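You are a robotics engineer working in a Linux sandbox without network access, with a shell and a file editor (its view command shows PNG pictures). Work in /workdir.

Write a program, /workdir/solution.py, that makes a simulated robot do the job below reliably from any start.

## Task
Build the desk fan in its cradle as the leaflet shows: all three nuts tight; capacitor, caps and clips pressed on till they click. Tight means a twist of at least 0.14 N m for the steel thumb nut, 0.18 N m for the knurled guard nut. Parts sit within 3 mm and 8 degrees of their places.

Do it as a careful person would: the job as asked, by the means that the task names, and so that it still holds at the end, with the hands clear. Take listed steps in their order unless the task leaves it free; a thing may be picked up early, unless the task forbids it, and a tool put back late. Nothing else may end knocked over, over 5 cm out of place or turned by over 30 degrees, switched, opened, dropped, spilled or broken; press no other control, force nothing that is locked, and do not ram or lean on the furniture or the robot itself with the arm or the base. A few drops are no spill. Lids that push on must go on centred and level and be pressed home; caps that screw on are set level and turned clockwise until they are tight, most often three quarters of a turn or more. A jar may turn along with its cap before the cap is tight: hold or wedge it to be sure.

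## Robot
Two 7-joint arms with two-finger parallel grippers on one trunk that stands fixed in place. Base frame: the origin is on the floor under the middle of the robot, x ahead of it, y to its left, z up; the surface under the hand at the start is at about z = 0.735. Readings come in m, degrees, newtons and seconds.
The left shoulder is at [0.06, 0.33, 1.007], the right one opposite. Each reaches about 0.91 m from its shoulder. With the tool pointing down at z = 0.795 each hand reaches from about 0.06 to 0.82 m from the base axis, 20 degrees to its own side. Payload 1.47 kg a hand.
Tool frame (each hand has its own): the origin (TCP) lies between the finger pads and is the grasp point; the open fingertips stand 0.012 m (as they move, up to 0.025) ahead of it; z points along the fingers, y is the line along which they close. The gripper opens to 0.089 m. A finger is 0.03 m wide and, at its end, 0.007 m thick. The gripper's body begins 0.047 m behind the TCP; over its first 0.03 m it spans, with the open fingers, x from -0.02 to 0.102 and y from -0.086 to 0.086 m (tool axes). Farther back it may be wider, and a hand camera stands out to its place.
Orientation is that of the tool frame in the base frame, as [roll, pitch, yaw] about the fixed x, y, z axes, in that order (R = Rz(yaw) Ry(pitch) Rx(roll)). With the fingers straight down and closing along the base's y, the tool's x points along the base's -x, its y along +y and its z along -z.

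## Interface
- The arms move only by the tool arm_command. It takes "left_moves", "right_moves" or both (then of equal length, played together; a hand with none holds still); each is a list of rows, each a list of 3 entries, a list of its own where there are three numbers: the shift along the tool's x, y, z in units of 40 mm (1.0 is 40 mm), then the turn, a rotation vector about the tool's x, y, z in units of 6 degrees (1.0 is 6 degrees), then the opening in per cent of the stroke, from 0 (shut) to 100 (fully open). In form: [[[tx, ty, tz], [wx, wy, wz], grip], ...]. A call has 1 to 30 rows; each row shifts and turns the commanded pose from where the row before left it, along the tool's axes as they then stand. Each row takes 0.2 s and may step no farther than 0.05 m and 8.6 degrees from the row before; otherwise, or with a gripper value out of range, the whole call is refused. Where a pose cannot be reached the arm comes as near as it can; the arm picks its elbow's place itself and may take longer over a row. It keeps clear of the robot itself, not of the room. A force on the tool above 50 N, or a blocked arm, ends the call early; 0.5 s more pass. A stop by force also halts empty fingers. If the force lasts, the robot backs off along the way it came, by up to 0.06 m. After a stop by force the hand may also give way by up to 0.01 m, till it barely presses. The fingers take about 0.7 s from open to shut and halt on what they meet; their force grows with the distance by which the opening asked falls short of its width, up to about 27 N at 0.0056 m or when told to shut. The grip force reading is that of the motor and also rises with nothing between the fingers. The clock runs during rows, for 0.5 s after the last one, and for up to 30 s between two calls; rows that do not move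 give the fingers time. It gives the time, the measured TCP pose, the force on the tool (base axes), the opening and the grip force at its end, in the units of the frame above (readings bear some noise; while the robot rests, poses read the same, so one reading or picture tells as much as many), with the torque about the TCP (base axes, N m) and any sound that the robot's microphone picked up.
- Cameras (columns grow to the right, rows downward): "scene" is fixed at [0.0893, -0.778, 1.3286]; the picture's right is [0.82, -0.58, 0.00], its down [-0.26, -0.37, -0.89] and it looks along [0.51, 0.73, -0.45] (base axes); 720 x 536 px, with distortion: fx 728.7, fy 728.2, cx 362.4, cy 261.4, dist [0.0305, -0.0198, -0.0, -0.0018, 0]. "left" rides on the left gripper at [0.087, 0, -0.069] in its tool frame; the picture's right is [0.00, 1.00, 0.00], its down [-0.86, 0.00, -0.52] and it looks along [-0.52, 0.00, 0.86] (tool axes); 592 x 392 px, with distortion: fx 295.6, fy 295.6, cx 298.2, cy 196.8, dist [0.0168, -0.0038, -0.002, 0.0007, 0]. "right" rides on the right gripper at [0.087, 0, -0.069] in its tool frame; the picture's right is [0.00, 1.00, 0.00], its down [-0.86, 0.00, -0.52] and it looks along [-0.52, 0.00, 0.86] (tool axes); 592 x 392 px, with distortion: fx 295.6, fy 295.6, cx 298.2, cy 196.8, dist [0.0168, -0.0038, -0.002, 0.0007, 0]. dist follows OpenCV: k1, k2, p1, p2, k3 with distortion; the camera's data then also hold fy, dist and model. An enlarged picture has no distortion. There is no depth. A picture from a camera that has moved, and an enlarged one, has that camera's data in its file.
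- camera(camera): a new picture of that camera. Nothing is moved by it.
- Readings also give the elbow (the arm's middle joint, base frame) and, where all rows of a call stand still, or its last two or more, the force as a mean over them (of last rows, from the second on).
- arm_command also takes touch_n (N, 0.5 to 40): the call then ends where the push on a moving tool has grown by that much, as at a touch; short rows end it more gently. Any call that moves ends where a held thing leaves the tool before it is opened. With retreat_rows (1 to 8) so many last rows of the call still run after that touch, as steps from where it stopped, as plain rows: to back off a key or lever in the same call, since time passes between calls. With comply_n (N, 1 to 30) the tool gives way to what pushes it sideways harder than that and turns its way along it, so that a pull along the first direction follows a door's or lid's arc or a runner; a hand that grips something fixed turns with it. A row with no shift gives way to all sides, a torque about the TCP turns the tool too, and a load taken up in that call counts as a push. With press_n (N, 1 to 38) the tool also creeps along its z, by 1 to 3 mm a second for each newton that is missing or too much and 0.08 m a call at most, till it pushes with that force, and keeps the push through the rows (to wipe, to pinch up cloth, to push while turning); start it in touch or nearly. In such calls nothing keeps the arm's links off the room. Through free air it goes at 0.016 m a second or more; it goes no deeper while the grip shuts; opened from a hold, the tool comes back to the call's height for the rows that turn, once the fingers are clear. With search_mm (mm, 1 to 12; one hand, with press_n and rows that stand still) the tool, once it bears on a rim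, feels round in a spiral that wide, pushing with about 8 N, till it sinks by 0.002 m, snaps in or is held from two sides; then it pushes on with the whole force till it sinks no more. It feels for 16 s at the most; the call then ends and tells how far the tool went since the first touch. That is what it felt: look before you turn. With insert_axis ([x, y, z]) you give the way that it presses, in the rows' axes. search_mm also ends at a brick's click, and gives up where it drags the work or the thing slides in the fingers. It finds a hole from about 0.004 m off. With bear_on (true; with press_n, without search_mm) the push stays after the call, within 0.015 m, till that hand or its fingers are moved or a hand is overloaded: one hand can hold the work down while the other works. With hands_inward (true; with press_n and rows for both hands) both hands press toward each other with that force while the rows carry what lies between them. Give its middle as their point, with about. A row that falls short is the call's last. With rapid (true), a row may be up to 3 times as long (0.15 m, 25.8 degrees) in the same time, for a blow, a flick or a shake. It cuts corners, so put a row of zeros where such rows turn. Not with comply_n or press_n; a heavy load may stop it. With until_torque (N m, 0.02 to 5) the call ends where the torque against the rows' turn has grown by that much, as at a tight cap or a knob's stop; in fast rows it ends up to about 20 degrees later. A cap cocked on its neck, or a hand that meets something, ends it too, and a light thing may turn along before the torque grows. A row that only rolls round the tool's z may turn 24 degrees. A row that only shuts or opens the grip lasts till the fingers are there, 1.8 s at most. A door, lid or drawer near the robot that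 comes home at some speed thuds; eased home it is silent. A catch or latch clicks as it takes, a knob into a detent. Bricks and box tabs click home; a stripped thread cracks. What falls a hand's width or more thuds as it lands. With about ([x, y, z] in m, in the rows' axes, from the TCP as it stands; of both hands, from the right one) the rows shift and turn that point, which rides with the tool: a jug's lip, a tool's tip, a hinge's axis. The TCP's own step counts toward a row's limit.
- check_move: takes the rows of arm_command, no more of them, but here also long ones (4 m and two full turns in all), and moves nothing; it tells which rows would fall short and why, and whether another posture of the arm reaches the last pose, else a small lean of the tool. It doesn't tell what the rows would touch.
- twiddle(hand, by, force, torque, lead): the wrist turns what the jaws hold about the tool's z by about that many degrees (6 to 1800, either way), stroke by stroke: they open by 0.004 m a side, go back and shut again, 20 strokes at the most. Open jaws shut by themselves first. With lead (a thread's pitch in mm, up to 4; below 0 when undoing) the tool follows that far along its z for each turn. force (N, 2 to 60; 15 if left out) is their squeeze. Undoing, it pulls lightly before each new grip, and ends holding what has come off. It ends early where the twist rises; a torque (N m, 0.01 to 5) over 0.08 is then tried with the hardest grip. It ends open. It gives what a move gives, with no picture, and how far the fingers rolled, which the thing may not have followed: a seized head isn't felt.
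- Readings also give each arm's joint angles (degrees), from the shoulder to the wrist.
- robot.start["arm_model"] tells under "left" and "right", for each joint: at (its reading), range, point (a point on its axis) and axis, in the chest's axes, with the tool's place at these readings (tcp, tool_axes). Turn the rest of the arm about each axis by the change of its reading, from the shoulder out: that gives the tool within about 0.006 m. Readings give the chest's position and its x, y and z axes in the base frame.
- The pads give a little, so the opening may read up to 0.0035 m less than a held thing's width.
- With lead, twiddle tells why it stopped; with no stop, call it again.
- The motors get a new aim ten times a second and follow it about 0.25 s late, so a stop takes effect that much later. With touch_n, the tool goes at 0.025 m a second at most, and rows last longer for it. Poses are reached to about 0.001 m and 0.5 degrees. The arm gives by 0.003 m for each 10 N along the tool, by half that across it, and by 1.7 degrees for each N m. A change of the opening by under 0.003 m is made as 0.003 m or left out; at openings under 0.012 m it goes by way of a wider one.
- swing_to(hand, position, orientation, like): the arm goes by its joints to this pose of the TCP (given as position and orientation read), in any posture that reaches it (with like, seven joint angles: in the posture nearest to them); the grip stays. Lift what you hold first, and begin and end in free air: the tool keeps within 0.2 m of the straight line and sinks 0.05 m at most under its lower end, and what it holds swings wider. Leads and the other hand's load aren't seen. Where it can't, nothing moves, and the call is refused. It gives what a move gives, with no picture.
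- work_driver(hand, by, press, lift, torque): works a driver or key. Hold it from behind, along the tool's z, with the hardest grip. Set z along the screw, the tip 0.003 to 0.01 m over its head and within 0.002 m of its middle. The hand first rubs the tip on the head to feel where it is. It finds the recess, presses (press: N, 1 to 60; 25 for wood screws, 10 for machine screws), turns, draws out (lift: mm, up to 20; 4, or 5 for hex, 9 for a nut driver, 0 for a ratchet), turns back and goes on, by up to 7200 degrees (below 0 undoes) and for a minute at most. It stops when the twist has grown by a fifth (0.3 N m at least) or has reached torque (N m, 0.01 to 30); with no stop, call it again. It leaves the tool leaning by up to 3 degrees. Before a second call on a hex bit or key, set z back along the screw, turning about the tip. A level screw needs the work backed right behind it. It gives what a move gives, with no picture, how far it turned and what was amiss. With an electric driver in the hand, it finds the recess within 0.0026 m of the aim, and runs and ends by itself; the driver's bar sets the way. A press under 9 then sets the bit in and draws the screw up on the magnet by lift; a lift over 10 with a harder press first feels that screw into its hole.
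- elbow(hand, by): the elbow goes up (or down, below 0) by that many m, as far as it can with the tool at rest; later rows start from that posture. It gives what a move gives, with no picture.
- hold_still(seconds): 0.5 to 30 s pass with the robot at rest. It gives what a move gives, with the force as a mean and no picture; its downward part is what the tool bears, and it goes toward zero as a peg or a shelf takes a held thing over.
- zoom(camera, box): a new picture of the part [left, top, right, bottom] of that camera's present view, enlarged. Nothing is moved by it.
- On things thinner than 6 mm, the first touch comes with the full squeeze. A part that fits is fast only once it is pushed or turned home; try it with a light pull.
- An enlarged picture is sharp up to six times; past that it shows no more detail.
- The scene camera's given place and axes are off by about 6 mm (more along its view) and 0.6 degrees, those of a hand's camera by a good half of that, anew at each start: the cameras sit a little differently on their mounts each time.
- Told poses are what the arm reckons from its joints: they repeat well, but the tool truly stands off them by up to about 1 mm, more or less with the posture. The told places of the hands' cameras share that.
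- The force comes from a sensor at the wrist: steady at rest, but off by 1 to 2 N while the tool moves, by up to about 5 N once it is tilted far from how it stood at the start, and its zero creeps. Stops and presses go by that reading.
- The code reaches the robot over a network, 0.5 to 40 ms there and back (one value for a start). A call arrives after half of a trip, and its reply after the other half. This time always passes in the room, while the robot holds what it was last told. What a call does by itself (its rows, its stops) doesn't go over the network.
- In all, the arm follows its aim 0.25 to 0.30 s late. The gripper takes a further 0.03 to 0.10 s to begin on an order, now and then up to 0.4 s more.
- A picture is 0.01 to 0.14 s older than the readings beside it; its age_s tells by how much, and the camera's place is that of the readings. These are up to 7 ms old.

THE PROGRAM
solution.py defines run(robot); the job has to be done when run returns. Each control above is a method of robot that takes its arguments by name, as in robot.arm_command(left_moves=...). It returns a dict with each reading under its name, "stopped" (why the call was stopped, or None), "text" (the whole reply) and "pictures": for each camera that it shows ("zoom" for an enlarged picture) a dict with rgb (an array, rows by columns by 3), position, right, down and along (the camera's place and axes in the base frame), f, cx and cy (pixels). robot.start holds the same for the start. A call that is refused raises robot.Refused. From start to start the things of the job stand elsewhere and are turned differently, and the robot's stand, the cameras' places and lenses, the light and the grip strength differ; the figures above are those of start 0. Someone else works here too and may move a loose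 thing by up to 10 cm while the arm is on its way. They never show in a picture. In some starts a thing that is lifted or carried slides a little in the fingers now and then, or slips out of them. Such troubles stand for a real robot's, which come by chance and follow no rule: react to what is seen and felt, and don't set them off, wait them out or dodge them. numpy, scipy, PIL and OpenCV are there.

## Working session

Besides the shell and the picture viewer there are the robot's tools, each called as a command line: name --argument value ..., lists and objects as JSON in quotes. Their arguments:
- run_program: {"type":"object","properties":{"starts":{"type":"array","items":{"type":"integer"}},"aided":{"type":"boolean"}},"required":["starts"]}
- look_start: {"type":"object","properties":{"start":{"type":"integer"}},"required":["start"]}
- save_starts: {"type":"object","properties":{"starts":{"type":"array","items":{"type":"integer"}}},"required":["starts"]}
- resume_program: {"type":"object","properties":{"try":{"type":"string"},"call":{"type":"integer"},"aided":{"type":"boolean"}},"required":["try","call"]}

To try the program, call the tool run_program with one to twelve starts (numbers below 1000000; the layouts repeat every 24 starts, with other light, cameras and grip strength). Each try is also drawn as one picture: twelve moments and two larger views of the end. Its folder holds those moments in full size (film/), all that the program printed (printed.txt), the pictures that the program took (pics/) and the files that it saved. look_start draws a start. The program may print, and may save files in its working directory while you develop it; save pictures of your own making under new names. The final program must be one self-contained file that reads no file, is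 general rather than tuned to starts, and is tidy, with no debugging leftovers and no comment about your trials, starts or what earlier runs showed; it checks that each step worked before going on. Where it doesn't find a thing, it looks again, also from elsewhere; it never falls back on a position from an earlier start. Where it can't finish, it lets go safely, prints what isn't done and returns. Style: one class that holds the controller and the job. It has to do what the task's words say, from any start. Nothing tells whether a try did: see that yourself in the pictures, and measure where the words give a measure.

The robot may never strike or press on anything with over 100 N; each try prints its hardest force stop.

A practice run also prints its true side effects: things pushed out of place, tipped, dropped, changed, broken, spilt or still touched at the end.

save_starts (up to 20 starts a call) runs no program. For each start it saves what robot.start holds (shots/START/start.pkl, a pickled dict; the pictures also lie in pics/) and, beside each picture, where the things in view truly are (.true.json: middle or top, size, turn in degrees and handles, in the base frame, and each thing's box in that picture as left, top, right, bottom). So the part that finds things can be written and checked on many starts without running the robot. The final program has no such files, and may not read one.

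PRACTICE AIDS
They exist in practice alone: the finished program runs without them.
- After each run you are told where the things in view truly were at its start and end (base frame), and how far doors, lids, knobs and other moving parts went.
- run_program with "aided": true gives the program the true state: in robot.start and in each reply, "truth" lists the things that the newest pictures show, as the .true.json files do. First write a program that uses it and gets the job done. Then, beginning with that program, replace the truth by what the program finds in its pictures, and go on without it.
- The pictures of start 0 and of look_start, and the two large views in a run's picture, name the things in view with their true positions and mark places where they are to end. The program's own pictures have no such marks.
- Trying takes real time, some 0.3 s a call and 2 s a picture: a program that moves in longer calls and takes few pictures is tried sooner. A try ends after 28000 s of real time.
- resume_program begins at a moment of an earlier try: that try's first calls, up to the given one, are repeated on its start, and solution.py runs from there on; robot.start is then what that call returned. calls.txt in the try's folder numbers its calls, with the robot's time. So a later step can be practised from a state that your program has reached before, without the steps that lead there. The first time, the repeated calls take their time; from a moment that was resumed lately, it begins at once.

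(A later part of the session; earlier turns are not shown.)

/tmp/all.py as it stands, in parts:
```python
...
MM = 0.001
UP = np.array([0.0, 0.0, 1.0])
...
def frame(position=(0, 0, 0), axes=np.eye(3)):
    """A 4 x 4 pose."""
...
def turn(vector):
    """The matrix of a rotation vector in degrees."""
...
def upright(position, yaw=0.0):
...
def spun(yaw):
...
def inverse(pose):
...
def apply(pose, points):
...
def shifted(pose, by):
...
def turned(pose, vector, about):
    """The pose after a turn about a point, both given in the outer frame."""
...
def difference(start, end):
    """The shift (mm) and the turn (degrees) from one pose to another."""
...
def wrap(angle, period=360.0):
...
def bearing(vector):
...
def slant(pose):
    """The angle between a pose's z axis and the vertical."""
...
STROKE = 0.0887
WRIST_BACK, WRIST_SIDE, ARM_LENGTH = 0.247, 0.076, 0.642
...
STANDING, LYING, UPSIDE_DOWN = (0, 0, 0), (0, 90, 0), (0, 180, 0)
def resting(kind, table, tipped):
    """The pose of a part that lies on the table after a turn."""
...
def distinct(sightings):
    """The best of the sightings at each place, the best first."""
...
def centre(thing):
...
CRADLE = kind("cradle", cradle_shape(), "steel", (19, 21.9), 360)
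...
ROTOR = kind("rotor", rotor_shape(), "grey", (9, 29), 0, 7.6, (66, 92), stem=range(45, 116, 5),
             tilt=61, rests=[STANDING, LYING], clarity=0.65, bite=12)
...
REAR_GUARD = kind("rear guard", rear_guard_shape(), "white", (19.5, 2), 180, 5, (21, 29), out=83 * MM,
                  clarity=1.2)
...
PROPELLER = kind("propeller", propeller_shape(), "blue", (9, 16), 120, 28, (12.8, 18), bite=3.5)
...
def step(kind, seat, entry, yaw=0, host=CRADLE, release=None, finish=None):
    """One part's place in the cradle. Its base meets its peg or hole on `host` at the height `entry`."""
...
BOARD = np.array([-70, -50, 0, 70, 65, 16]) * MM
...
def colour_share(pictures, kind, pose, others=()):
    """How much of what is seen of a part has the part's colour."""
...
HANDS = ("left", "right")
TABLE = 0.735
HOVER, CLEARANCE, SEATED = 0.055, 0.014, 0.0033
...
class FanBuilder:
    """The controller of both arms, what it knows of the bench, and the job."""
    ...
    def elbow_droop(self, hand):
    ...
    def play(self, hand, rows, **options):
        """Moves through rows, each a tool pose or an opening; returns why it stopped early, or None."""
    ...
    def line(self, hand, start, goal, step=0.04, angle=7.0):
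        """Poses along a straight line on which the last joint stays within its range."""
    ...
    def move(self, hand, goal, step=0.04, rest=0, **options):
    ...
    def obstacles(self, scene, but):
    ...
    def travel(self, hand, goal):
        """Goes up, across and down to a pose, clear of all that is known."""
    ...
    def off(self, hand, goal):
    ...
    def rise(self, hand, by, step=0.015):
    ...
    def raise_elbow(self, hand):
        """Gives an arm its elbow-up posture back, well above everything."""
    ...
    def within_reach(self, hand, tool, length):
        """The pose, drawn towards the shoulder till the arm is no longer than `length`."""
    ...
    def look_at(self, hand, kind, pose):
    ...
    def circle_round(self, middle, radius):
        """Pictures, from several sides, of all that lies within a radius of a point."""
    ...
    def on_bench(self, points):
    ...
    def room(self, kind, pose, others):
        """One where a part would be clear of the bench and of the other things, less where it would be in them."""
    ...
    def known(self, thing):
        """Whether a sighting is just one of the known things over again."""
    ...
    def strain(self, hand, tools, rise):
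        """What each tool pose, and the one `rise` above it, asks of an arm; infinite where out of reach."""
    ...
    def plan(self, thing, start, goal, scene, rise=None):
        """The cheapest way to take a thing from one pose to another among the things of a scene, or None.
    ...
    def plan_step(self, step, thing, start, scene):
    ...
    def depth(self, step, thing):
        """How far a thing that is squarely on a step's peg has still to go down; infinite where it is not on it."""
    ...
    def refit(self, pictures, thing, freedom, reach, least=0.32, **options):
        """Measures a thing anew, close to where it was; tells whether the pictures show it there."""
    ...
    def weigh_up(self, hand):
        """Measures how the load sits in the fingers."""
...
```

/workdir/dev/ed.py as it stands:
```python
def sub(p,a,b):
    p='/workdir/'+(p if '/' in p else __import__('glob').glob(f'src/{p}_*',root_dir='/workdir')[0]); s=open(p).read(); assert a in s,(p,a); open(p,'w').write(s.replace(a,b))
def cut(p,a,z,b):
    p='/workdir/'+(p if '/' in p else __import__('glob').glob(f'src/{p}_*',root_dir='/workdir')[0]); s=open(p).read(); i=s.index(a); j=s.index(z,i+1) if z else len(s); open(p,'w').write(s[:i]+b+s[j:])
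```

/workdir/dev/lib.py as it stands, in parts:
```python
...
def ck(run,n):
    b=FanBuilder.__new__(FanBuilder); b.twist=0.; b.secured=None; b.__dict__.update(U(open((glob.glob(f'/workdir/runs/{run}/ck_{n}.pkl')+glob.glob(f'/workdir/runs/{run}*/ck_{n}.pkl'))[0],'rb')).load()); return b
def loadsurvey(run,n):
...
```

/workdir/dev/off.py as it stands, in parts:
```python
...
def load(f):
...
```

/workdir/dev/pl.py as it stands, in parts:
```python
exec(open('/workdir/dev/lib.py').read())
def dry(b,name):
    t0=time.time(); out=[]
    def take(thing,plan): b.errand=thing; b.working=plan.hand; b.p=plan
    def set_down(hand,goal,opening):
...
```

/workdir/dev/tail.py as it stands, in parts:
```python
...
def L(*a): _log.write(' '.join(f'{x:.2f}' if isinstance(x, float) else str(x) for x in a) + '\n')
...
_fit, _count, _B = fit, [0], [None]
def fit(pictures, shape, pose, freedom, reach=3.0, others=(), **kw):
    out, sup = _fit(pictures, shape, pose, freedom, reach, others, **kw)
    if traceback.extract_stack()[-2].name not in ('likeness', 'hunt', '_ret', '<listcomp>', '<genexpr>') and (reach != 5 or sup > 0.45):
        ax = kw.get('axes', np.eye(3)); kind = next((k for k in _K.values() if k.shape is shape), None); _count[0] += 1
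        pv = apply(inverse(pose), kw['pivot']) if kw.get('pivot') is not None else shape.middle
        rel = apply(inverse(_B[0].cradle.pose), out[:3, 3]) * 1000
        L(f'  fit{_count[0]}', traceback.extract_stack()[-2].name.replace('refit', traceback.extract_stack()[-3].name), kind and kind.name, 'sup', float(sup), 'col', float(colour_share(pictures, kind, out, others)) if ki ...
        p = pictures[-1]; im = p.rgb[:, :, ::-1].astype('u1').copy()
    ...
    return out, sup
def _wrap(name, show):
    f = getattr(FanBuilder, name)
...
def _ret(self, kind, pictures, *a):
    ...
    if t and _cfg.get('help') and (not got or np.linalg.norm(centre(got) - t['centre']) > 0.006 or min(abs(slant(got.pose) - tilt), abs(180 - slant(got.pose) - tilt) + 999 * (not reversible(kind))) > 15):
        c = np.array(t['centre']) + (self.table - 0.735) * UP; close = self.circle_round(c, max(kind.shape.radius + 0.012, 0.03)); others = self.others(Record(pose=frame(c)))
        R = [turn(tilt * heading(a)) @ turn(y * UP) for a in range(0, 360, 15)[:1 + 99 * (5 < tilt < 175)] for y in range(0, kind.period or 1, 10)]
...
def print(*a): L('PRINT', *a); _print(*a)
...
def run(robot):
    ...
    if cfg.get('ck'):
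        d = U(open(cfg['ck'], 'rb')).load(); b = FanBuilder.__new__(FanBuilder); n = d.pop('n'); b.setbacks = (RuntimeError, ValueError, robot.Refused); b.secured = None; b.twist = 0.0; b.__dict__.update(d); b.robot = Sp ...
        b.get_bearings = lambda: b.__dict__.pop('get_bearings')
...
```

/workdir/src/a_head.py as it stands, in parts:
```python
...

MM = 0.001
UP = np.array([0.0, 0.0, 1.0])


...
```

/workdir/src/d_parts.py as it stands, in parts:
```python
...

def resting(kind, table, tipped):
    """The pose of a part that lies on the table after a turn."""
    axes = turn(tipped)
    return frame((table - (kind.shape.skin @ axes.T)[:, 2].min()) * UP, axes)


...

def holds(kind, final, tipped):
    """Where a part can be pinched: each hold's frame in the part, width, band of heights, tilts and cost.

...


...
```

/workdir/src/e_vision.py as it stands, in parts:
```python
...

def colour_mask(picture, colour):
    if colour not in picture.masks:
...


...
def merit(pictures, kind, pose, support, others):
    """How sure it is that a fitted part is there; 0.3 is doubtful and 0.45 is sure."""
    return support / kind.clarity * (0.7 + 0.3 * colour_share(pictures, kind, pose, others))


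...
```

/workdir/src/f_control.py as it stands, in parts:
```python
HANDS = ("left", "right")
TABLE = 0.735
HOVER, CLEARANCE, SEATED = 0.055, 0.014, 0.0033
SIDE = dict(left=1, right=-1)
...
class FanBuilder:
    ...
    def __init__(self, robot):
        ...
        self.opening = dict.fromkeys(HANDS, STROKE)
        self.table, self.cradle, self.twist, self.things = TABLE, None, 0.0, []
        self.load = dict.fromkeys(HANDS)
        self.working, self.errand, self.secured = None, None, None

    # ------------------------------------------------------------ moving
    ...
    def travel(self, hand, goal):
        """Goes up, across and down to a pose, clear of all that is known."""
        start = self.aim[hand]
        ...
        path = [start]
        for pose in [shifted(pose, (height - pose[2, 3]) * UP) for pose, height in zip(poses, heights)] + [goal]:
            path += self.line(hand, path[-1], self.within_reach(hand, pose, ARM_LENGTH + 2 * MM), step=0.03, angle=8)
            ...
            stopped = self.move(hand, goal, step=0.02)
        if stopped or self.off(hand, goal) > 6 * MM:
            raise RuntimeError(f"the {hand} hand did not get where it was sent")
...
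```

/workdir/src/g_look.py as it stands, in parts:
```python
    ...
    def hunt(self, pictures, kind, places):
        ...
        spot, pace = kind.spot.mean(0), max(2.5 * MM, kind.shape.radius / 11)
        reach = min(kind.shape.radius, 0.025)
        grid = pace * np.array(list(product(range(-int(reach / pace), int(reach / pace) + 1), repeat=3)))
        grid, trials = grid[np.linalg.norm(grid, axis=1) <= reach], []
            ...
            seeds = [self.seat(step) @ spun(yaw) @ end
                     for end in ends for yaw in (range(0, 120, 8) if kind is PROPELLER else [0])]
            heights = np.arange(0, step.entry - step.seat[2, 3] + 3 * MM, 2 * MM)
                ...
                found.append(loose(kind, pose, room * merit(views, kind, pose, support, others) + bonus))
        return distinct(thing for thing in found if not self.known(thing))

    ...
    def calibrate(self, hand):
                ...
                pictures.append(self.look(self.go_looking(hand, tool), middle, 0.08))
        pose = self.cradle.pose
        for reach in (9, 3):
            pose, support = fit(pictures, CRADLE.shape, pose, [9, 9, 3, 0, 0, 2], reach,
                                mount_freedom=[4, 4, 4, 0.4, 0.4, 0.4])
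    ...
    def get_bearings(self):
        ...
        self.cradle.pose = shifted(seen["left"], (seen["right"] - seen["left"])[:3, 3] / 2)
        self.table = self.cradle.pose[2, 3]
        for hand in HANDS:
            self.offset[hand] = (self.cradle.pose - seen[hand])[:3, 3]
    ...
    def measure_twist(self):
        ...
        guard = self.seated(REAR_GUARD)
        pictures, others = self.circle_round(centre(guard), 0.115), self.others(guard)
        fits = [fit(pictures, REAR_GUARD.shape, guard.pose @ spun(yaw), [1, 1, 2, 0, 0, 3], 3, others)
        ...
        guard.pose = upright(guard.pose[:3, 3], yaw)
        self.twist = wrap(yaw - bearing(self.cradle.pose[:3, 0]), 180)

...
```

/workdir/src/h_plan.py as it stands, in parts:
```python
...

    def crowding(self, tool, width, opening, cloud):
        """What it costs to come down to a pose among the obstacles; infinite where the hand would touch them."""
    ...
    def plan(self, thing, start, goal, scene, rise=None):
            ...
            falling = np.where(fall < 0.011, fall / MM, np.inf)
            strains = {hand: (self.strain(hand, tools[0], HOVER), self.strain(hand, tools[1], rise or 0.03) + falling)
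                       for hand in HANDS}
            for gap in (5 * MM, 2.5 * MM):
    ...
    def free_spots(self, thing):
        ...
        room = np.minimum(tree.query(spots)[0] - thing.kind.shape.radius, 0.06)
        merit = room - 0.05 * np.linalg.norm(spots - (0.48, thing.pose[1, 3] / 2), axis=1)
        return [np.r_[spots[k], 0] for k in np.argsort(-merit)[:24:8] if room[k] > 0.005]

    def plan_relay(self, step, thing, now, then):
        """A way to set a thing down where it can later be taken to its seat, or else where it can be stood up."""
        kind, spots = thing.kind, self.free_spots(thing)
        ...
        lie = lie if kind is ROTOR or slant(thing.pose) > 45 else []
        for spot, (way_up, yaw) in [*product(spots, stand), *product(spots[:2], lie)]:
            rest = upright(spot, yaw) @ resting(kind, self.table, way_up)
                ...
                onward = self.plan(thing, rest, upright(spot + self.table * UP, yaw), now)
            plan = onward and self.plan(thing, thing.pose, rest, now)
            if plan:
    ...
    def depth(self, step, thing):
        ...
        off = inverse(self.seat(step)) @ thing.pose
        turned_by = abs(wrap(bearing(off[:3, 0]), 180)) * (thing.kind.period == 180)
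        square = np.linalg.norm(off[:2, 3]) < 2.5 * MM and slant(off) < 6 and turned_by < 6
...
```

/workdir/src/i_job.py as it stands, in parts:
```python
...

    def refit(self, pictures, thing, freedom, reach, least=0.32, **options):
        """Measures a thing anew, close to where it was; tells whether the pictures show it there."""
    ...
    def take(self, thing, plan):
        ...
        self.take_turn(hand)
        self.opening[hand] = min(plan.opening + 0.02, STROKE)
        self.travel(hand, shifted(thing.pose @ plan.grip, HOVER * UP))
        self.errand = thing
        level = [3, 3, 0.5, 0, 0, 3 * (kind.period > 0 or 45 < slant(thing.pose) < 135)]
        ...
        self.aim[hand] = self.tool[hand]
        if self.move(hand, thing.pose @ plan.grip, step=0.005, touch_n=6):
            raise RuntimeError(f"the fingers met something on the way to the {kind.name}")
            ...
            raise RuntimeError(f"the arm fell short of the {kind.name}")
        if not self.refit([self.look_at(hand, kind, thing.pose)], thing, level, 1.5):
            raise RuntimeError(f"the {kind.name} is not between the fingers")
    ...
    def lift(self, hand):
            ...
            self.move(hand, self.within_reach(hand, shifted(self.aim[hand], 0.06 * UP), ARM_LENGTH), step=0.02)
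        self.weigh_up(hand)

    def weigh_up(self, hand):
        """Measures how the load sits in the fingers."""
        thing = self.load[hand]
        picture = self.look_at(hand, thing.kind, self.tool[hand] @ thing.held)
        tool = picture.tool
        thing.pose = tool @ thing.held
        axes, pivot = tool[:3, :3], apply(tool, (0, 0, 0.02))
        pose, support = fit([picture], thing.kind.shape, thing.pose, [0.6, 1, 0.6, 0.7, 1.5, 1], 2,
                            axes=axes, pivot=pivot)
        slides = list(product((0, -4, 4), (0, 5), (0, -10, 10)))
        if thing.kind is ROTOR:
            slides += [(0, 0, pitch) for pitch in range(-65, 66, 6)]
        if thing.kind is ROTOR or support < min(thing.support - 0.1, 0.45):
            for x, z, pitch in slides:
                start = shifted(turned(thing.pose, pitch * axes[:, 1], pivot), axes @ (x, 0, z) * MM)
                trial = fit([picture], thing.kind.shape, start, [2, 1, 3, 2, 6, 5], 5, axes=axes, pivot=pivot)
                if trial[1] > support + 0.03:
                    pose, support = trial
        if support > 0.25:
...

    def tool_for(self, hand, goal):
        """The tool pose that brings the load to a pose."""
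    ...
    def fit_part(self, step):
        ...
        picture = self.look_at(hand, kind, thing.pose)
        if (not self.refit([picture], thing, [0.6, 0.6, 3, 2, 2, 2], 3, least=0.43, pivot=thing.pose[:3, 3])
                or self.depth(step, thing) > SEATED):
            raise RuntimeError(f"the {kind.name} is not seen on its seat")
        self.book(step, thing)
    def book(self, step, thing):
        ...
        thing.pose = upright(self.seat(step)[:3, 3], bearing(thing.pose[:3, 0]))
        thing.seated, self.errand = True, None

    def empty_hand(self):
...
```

View /tmp/m.png

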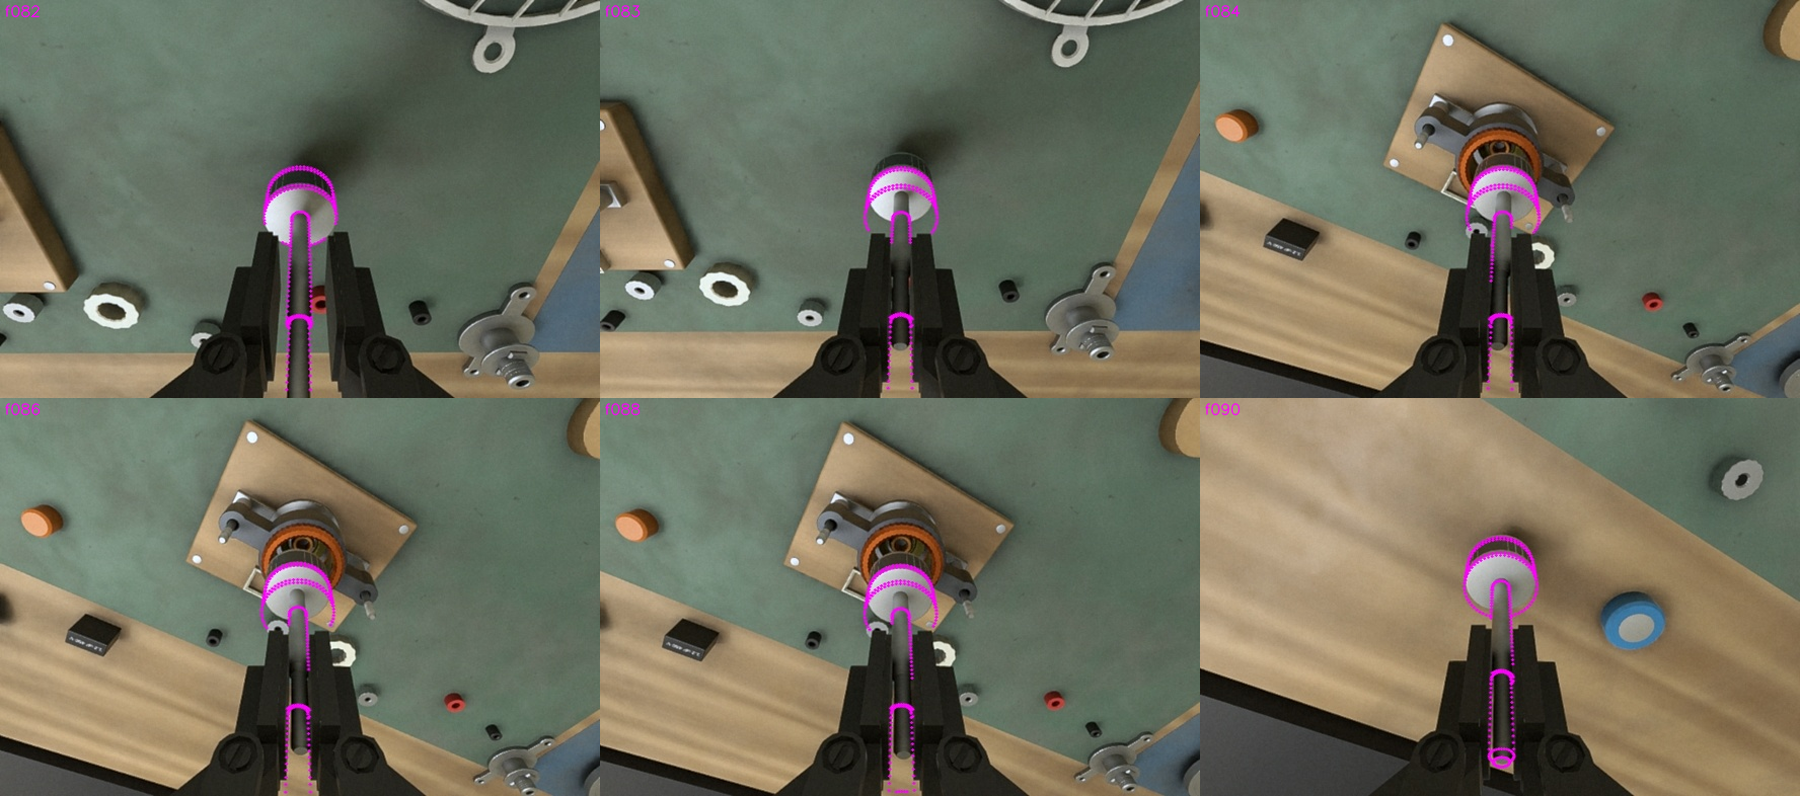

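```bash
cd /workdir; cat > /tmp/a.py <<'E'
import re,glob,collections
C={'rotor':.65,'rear guard':1.2,'front guard':1.2,'guard clip':.8}
for what in ('fit_part','take','set_down'):
    F=collections.defaultdict(list)
    for f in glob.glob('/workdir/runs/02[12567]_*/log.txt'):
        for m in re.finditer(what+r' ([a-z ]+) sup ([\d.]+) col ([\d.]+)',open(f).read()): F[m[1]].append(float(m[2])/C.get(m[1],1)+.15*float(m[3]))
    print(what,'; '.join(k+' '+' '.join(f'{x:.2f}'[1:] for x in sorted(v)[:4]) for k,v in F.items()))
E
python3 /tmp/a.py
cat > /tmp/e3.py <<'E'
exec(open('/workdir/dev/ed.py').read())
# A: bench height
sub('g','pose, support = fit(pictures, CRADLE.shape, pose, [9, 9, 3, 0, 0, 2], reach,','pose, support = fit(pictures, CRADLE.shape, pose, [9, 9, 0, 0, 0, 2], reach,')
sub('g','''        pose = self.cradle.pose
        for reach''','''        pose = shifted(self.cradle.pose, (TABLE - self.cradle.pose[2, 3]) * UP)
        for reach''')
sub('g','''        self.table = self.cradle.pose[2, 3]
''','')
sub('f','self.table, self.cradle, self.twist, self.things = TABLE, None, 0.0, []','self.cradle, self.twist, self.things = None, 0.0, []')
import glob
for f in glob.glob('/workdir/src/[f-i]*.py')+['/workdir/dev/tail.py']:
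    s=open(f).read(); open(f,'w').write(s.replace('self.table','TABLE'))
sub('f','TABLE = 0.735\n','')
sub('a','MM = 0.001\n','MM = 0.001\nTABLE = 0.735\n')
sub('d','def resting(kind, table, tipped):','def resting(kind, tipped, level=TABLE):')
sub('d','"""The pose of a part that lies on the table after a turn."""','"""The pose of a part that lies on the bench, or at another level, after a turn."""')
sub('d','frame((table - ','frame((level - ')
sub('g','resting(kind, TABLE, rest)','resting(kind, rest)')
sub('g','resting(kind, TABLE + BOARD[5] * over_board, rest)','resting(kind, rest, TABLE + BOARD[5] * over_board)')
sub('h','resting(kind, TABLE, way_up)','resting(kind, way_up)')
# B, C
sub('e','def colour_mask(','''def best_fit(pictures, shape, poses, *limits, **options):
    """The best of the fits from several poses; the others have to beat the first one clearly."""
    first, *rest = (fit(pictures, shape, pose, *limits, **options) for pose in poses)
    return max([first] + [result for result in rest if result[1] > first[1] + 0.04], key=lambda result: result[1])


def colour_mask(''')
sub('d','def holds(kind','''def slides(kind):
    """How a part may slide in the fingers: along the tool's x and z (mm), round its y and round the part's own axis."""
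    depths = np.arange(-5, max(np.ptp(kind.band) / MM, 5) + 1, 5)
    return [*product((0, -4, 4), depths, (0, -10, 10), [0]),
            *product([0], (0, 12), range(-65, 66, 6) if kind is ROTOR else [], [0]),
            *product([0], (0, 5), [0], twists(kind)[1:])]


def twists(kind):
    """Turns round its own axis that would show on a part; none comes first."""
    return sorted(range(-35, 36, 7), key=abs) if kind.period else [0]


def holds(kind''')
cut('i','    def refit(','    def take(','''    def refit(self, pictures, thing, freedom, reach, least=0.32, yaws=(0,), **options):
        """Measures a thing anew, close to where it was; tells whether the pictures show it there."""
        others, poses = self.others(thing), [thing.pose @ spun(yaw) for yaw in yaws]
        pose, support = best_fit(pictures, thing.kind.shape, poses, freedom, reach, others, **options)
        shown = support / thing.kind.clarity > least - 0.15 * colour_share(pictures, thing.kind, pose, others)
        if shown:
            thing.pose = pose
        return shown

''')
cut('i','    def weigh_up(','    def tool_for','''    def weigh_up(self, hand):
        """Measures how the load sits in the fingers; tells whether it is seen there."""
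        thing, kind = self.load[hand], self.load[hand].kind
        picture = self.look_at(hand, kind, self.tool[hand] @ thing.held)
        thing.pose, axes, pivot = picture.tool @ thing.held, picture.tool[:3, :3], apply(picture.tool, 0.02 * UP)
        pose, support = fit([picture], kind.shape, thing.pose, [0.6, 1, 0.6, 0.7, 1.5, 1], 2, axes=axes, pivot=pivot)
        if kind is ROTOR or support < min(thing.support - 0.1, 0.45):
            starts = [shifted(turned(thing.pose @ spun(yaw), pitch * axes[:, 1], pivot), axes @ (x, 0, z) * MM)
                      for x, z, pitch, yaw in slides(kind)]
            slid = max((fit([picture], kind.shape, start, [2, 1, 3, 2, 6, 5], 5, axes=axes, pivot=pivot)
                        for start in starts), key=lambda result: result[1])
            pose, support = slid if slid[1] > support + 0.03 else (pose, support)
        seen = support > 0.3 * kind.clarity
        if seen:
            thing.pose, thing.held, thing.support = pose, inverse(picture.tool) @ pose, support
        return seen

''')
sub('i','''        self.weigh_up(hand)
        drift = self''','''        if not self.weigh_up(hand):
            raise RuntimeError(f"the {step.kind.name} is not seen in the fingers")
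        drift = self''')
sub('i','''        if (not self.refit([picture], thing, [0.6, 0.6, 3, 2, 2, 2], 3, least=0.43, pivot=thing.pose[:3, 3])
                or self.depth(step, thing) > SEATED):
''','''        seen = self.refit([picture], thing, [0.6, 0.6, 3, 2, 2, 2], 3, 0.46, twists(kind), pivot=thing.pose[:3, 3])
        if not seen or self.depth(step, thing) > SEATED:
''')
cut('g','        pictures, others = self.circle_round(centre(guard), 0.115)','        self.twist =','''        pictures = self.circle_round(centre(guard), 0.115)
        poses = [guard.pose @ spun(yaw) for yaw in (0, -3, 3, -6, 6, -9, 9)]
        yaw = bearing(best_fit(pictures, REAR_GUARD.shape, poses, [1, 1, 2, 0, 0, 3], 3, self.others(guard))[0][:3, 0])
        guard.pose = upright(guard.pose[:3, 3], yaw)
''')
sub('h','turned_by = abs(wrap(bearing(off[:3, 0]), 180)) * (thing.kind.period == 180)','turned_by = abs(wrap(bearing(off[:3, 0]), thing.kind.period or 1))')
# D, G
sub('g','for end in ends for yaw in (range(0, 120, 8) if kind is PROPELLER else [0])]','for end in ends for yaw in range(0, kind.period or 1, 6)]')
sub('g','        reach = min(kind.shape.radius, 0.025)\n','        reach = min(kind.shape.radius, max(0.025, 0.65 * kind.shape.radius))\n')
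sub('g','return distinct(thing for thing in found if not self.known(thing))','return distinct(thing for thing in found if self.on_bench(centre(thing)) and not self.known(thing))')
sub('e','''    return support / kind.clarity * (0.7 + 0.3 * colour_share(pictures, kind, pose, others))''','''    views = min(0.4 + 0.2 * len(pictures), 1)
    return views * support / kind.clarity * (0.7 + 0.3 * colour_share(pictures, kind, pose, others))''')
# E
cut('i','        self.opening[hand] = min(plan.opening + 0.02, STROKE)','        self.errand = thing','''        self.tried[hand].append(thing.pose @ plan.grip)
        hover, wide = shifted(thing.pose @ plan.grip, HOVER * UP), min(plan.opening + 0.02, STROKE)
        cramped = self.crowding(hover, wide, wide, self.obstacles(self.things, thing))
        self.opening[hand] = plan.opening if cramped else wide
        self.travel(hand, hover)
''')
cut('i','        if self.move(hand, thing.pose @ plan.grip, step=0.005, touch_n=6):','        if not self.refit([self.look_at(hand, kind, thing.pose)], thing, level, 1.5)','''        touched = self.move(hand, thing.pose @ plan.grip, step=0.005, touch_n=6)
        if self.off(hand, thing.pose @ plan.grip) > (2.5 if touched else 3.5) * MM:
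            raise RuntimeError(f"the fingers did not get down to the {kind.name}")
        if touched:
            self.rise(hand, 1.2 * MM)
''')
# F
sub('f','''        self.load = dict.fromkeys(HANDS)
''','''        self.load = dict.fromkeys(HANDS)
        self.tried = {hand: [] for hand in HANDS}
''')
cut('f','        for pose in [shifted(pose, (height','        if stopped or self.off(hand, goal) > 6','''        for pose, height in zip(poses, heights):
            pose = self.within_reach(hand, shifted(pose, (height - pose[2, 3]) * UP), ARM_LENGTH + 2 * MM)
            path += self.line(hand, path[-1], pose, step=0.03, angle=8)
        if heights[-1] < goal[2, 3] + 5 * MM:
            stopped = self.play(hand, path[1:] + self.line(hand, path[-1], goal))
        else:
            stopped = self.play(hand, path[1:]) or self.move(hand, goal, step=0.015, touch_n=10)
        if not stopped and (self.off(hand, goal) > 4 * MM or self.elbow_droop(hand) > 72):
            self.raise_elbow(hand)
            stopped = self.move(hand, goal, step=0.015, touch_n=10)
''')
sub('f','"""Goes up, across and down to a pose, clear of all that is known."""','"""Goes up and across to a pose, clear of all that is known, and feels its way down to it."""')
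sub('h','    def crowding(','''    def repeats(self, hand, tools):
        """How often a hand has already tried to grip about like each of the tool poses, in this step."""
        return sum((np.linalg.norm((tools - tried)[:, :3, 3], axis=1) < 0.015)
                   & (np.linalg.norm((tools - tried)[:, :3, :3], axis=(1, 2)) < 0.6) for tried in self.tried[hand])

    def crowding(''')
sub('h','''            strains = {hand: (self.strain(hand, tools[0], HOVER), self.strain(hand, tools[1], rise or 0.03) + falling)
                       for hand in HANDS}''','''            strains = {hand: (self.strain(hand, tools[0], HOVER) + 4 * self.repeats(hand, tools[0]),
                              self.strain(hand, tools[1], rise or 0.03) + falling) for hand in HANDS}''')
sub('i','''        thing.seated, self.errand = True, None
''','''        thing.seated, self.errand, self.tried = True, None, {hand: [] for hand in HANDS}
''')
# K and the plain move
sub('h','''        merit = room - 0.05 * np.linalg.norm(spots - (0.48, thing.pose[1, 3] / 2), axis=1)
        return [np.r_[spots[k], 0] for k in np.argsort(-merit)[:24:8] if room[k] > 0.005]''','''        aside = np.minimum(np.linalg.norm(spots - self.cradle.pose[:2, 3], axis=1), 0.24)
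        worth = room + 0.15 * aside - 0.05 * np.linalg.norm(spots - (0.48, thing.pose[1, 3] / 2), axis=1)
        return [np.r_[spots[k], 0] for k in np.argsort(-worth)[:24:8] if room[k] > 0.005]''')
cut('h','        for spot, (way_up, yaw) in [*product(spots, stand)','            plan = onward','''        shift = [(UPSIDE_DOWN, 0)] * int(slant(thing.pose) > 135)
        for spot, (way_up, yaw) in [*product(spots, stand), *product(spots[:2], lie), *product(spots, shift)]:
            rest = upright(spot, yaw) @ resting(kind, way_up)
            rest = shifted(rest, (spot - apply(rest, kind.shape.middle)) * (1, 1, 0))
            if way_up is UPSIDE_DOWN:
                onward = np.linalg.norm((spot - centre(thing))[:2]) > 0.03
            elif way_up is STANDING or kind is ROTOR:
                onward = self.plan_step(step, thing, rest, then)
            else:
                onward = self.plan(thing, rest, upright(spot + TABLE * UP, yaw), now)
''')
sub('h','"""A way to set a thing down where it can later be taken to its seat, or else where it can be stood up."""','"""A way to set a thing down where it can later be taken to its seat, or else where it can be turned up."""')
sub('dev/tail.py',"b.secured = None;","b.secured = None; b.tried = {h: [] for h in HANDS};")
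sub('dev/lib.py',"b.secured=None;","b.secured=None; b.tried={h:[] for h in HANDS};")
sub('dev/tail.py',"not in ('likeness', 'hunt', '_ret', '<listcomp>', '<genexpr>') and (reach != 5 or sup > 0.45):","not in ('likeness', 'hunt', '_ret', '<listcomp>', '<genexpr>', 'missing') or kw.pop('show', 0):")
sub('dev/tail.py',"    out, sup = _fit(pictures, shape, pose, freedom, reach, others, **kw)\n","    show = kw.pop('show', 0); out, sup = show or _fit(pictures, shape, pose, freedom, reach, others, **kw); kw['show'] = show\n")
sub('dev/tail.py',"traceback.extract_stack()[-2].name.replace('refit', traceback.extract_stack()[-3].name)","next(f.name for f in traceback.extract_stack()[::-1] if f.name not in ('fit', 'refit', 'best_fit', '_wu'))")
sub('dev/tail.py',"def _wrap(name, show):","""_best_fit = best_fit
def best_fit(pictures, shape, poses, *a, **k): return fit(pictures, shape, poses[0], *a, **k, show=_best_fit(pictures, shape, poses, *a, **k))
_weigh = FanBuilder.weigh_up
def _wu(self, hand):
    t = self.load[hand]; h0 = t.held; t0 = time.time(); out = _weigh(self, hand); d = difference(h0, t.held)
    if not out or np.abs(d).max() > 2.5: L('  SLID', t.kind.name, out, float(t.support), d, f'{time.time() - t0:.0f}s')
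    return out
FanBuilder.weigh_up = _wu
def _wrap(name, show):""")
sub('dev/ev','DROP|','DROP|SLID|')
E
python3 /tmp/e3.py; python3 dev/lint.py; grep -n "table" src/*.py dev/tail.py dev/lib.py dev/pl.py| cut -c1-140
```

```text
fit_part bronze bush .66 .68 .71 .73; oil wick ring .68 .70 .72 .73; stator .53 .59 .61 .61; rotor .54 .76 .82 .93; thrust collar .71 .74 .77 .78; spacer sleeve .53 .57 .59 .59; end bell .47 .55 .55 .57; thumb nut .47 .48 .58 .58; capacitor .71 .72 .73 .75; rear guard .48 .59 .60 .62; guard nut .37 .47 .50 .51; propeller .50 .54 .56 .59; spinner cap .64 .66 .66 .66; front guard .48 .51 .52 .52; guard clip .46 .55 .56 .57; badge cap .55 .62 .63 .63
take capacitor .00 .05 .14 .48; bronze bush .62 .62 .65 .66; oil wick ring .00 .01 .48 .50; stator .03 .51 .52 .56; badge cap .01 .42 .54 .61; front guard .41 .44 .44 .45; spinner cap .54 .56 .58 .59; spacer sleeve .58 .60 .61 .61; guard clip .01 .05 .38 .40; thrust collar .32 .32 .55 .57; rotor .26 .29 .50 .50; end bell .44 .49 .50 .51; thumb nut .03 .03 .43 .43; rear guard .58 .60 .60 .61; guard nut .01 .41 .42 .42; propeller .44 .45 .47 .50
set_down capacitor .42 .45 .48 .52; badge cap .59 .64 .66 .67; spinner cap .56 .60 .62 .67; spacer sleeve .65 .66; guard clip .33 .47 .55 .55; thrust collar .70 .72 .75; rotor .47 .58 .84; thumb nut .50 .54 .61 .67; rear guard .64 .65 .66 .66; guard nut .57 .60 .60; oil wick ring .79
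unused def run
unused def __init__
1840 lines
```

```bash
cd /workdir; ls; ls runs | tail -15; wc -l src/*.py; cat dev/lib.py
```

```text
__pycache__
dev
leaflet.png
pics
runs
shots
solution.py
src
start0
025_start30
025_start33
025_start37
026_start38
026_start39
026_start41
026_start42
027_start28
027_start29
027_start31
027_start43
027_start44
027_start45
027_start46
027_start54
  105 src/a_head.py
  137 src/b_shape.py
  110 src/c_hand.py
  276 src/d_parts.py
  298 src/e_vision.py
  197 src/f_control.py
  244 src/g_look.py
  140 src/h_plan.py
  332 src/i_job.py
 1839 total
import glob,pickle,json,sys,time
open('/tmp/all.py','w').write(_src:=''.join(open(f).read() for f in sorted(glob.glob('/workdir/src/*.py')))); exec(compile(_src,'/tmp/all.py','exec'))
np.set_printoptions(precision=2,suppress=True,linewidth=170)
NAMES={'bronze bush':BUSH,'oil wick ring':RING,'motor stator':STATOR,'motor rotor':ROTOR,'thrust collar':COLLAR,'spacer sleeve':SLEEVE,'motor end bell':BELL,'rear fan guard':REAR_GUARD,'fan propeller':PROPELLER,'front fan guard':FRONT_GUARD,'steel thumb nut':NUT,'motor capacitor':CAPACITOR,'knurled guard nut':GUARD_NUT,'spinner cap':SPINNER}
def truth(s):
    T={}
    for f in glob.glob(f'/workdir/shots/{s%24}/pics/*.true.json'):
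        for t in json.load(open(f))['things']: T[(t['name'],tuple(t['centre']))]=t
    return list(T.values())
def survey(s): return [develop(p,p['hand'],p['tool'],STROKE) for p in pickle.load(open(f'/workdir/runs/008_start{s}/survey.pkl','rb'))]
def draw(p,items,name,k=1):
    im=cv2.resize(p.rgb[:,:,::-1].astype('u1'),None,fx=k,fy=k,interpolation=cv2.INTER_CUBIC)
    for shape,pose in items:
        for u in outline(p,shape,pose)[1]: cv2.circle(im,tuple(int(((a+.5)*k-.5)*16) for a in u),12,(255,0,255),-1,cv2.LINE_AA,4)
    cv2.imwrite(name,im)
def old(f):
    d=pickle.load(open(f[:-4]+'.pkl','rb')); d['rgb']=cv2.imread(f)[:,:,::-1]; h=f[-6]
    p=develop(d,h,frame(*d['tool']),d['width']); c={'l':[0.02,-1.13,-3.76,.24,.18,.17],'r':[-4.0,1.68,-2.71,-.37,.06,.14]}[h]
    p.pose=p.told@frame(np.array(c[:3])*MM,turn(c[3:])); return p
def olds(*pats): return [old(f) for p in pats for f in sorted(glob.glob(f'/workdir/runs/006_start1/{p}.png'))]
def climb(P,build,x,steps=(2,1,.5,.25),fix=()):
    """coordinate search on edge support; build(x)->(shape,pose)"""
    def sc(x,s):
        sh,T=build(Record(**x)); w=[]
        for p in P:
            _,u,n=outline(p,sh,T)
            if len(u)>3: w.append(nearest_edges(p,u,n,max(1,s*0.6*scale(p,T[:3,3])))[1])
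        return np.concatenate(w).mean()
    for s in steps:
        b=sc(x,s)
        for it in range(6):
            moved=False
            for k in x:
                if k in fix: continue
                for d in (s,-s):
                    y={**x,k:x[k]+d}; v=sc(y,s)
                    if v>b+1e-4: x,b,moved=y,v,True; break
            if not moved: break
    print(round(b,2),', '.join(f'{k}={v:.1f}' for k,v in x.items())); return x
def crop(p,k,T,name,z=3):
    draw(p,[(k.shape,T)],'/tmp/t.png',z); im=cv2.imread('/tmp/t.png'); u=(project(p,apply(T,k.shape.middle))*z).astype(int)
    im=cv2.copyMakeBorder(im,400,400,400,400,0); cv2.imwrite(name,im[u[1]+175:u[1]+625,u[0]+175:u[0]+625])
KINDS={k.name:k for k in LOOSE+[CRADLE]}
def fake(s,upto=None):
    b=FanBuilder(Record(start=pickle.load(open(f'/workdir/shots/{s}/start.pkl','rb'))))
    b.things=[Record(kind=KINDS[n],pose=T,seated=n=='cradle',ready=False,score=.5) for n,T in pickle.load(open(f'/workdir/dev/things{s}.pkl','rb'))]; b.cradle=b.things[0]; return b
class U(pickle.Unpickler):
    def persistent_load(s,n): return KINDS[n]
def loadfit(run,n):
    d=Record(**U(open((glob.glob(f'/workdir/runs/{run}/f{n:03d}.pkl')+glob.glob(f'/workdir/runs/{run}*/f{n:03d}.pkl'))[0],'rb')).load()); p=d.pic=Record(**d.pic)
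    p.rgb=p.rgb.astype('f4'); p.tone=cv2.GaussianBlur(16*np.sqrt(p.rgb+4),(0,0),1.0); p.slopes=None; p.masks={}; return d
def ck(run,n):
    b=FanBuilder.__new__(FanBuilder); b.twist=0.; b.secured=None; b.tried={h:[] for h in HANDS}; b.__dict__.update(U(open((glob.glob(f'/workdir/runs/{run}/ck_{n}.pkl')+glob.glob(f'/workdir/runs/{run}*/ck_{n}.pkl'))[0],'rb')).load()); return b
def loadsurvey(run,n):
    d=U(open(f'/workdir/runs/{run}/survey{n}.pkl','rb')).load(); P=[]
    for q in d['pics']:
        p=Record(**q); p.rgb=p.rgb.astype('f4'); p.tone=cv2.GaussianBlur(16*np.sqrt(p.rgb+4),(0,0),1.0); p.slopes=None; p.masks={}; P.append(p)
    return d['things'],P
def ortho(P,cr,name,k=1.0):
    xs=np.arange(-700,700,1/k); ys=np.arange(-380,420,1/k)
    g=np.stack(np.meshgrid(xs,ys),-1); g=np.concatenate([g*[-1,1],np.zeros(g.shape[:2]+(1,))],-1)*MM
    W=apply(cr,g); im=np.zeros(g.shape,'f4'); best=np.full(g.shape[:2],1e9)
    for p in P:
        u=project(p,W); ok=np.all((u>2)&(u<p.size-3),-1); d=np.linalg.norm(W-p.pose[:3,3],axis=-1); m=ok&(d<best)
        im[m]=sample(p.rgb,u)[m]; best[m]=d[m]
    im=im[:,:,::-1].astype('u1').copy()
    for x0,x1,y0,y1,_,_ in NEIGHBOURS: cv2.rectangle(im,(int((700-x0)*k),int((y0+380)*k)),(int((700-x1)*k),int((y1+380)*k)),(0,0,255),1)
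    for x in range(-600,700,100): cv2.putText(im,str(x),(int((700-x)*k)-10,12),0,.4,(0,255,255))
    for y in range(-300,420,100): cv2.putText(im,str(y),(0,int((y+380)*k)),0,.4,(0,255,255))
    cv2.imwrite(name,im)
def repic(q):
    p=Record(**q); p.rgb=p.rgb.astype('f4'); p.tone=cv2.GaussianBlur(16*np.sqrt(p.rgb+4),(0,0),1.0); p.slopes=None; p.masks={}; return p
def loadhunt(run,n):
    d=Record(**U(open(f'/workdir/runs/{run}/hunt{n}.pkl','rb')).load()); d.pics=[repic(q) for q in d.pics]
    b=ck(run+'/',0); b.things=d.things; b.cradle=d.things[0]; d.b=b; return d
def rel(b,p): return (apply(inverse(b.cradle.pose),p)*1000).round()
```

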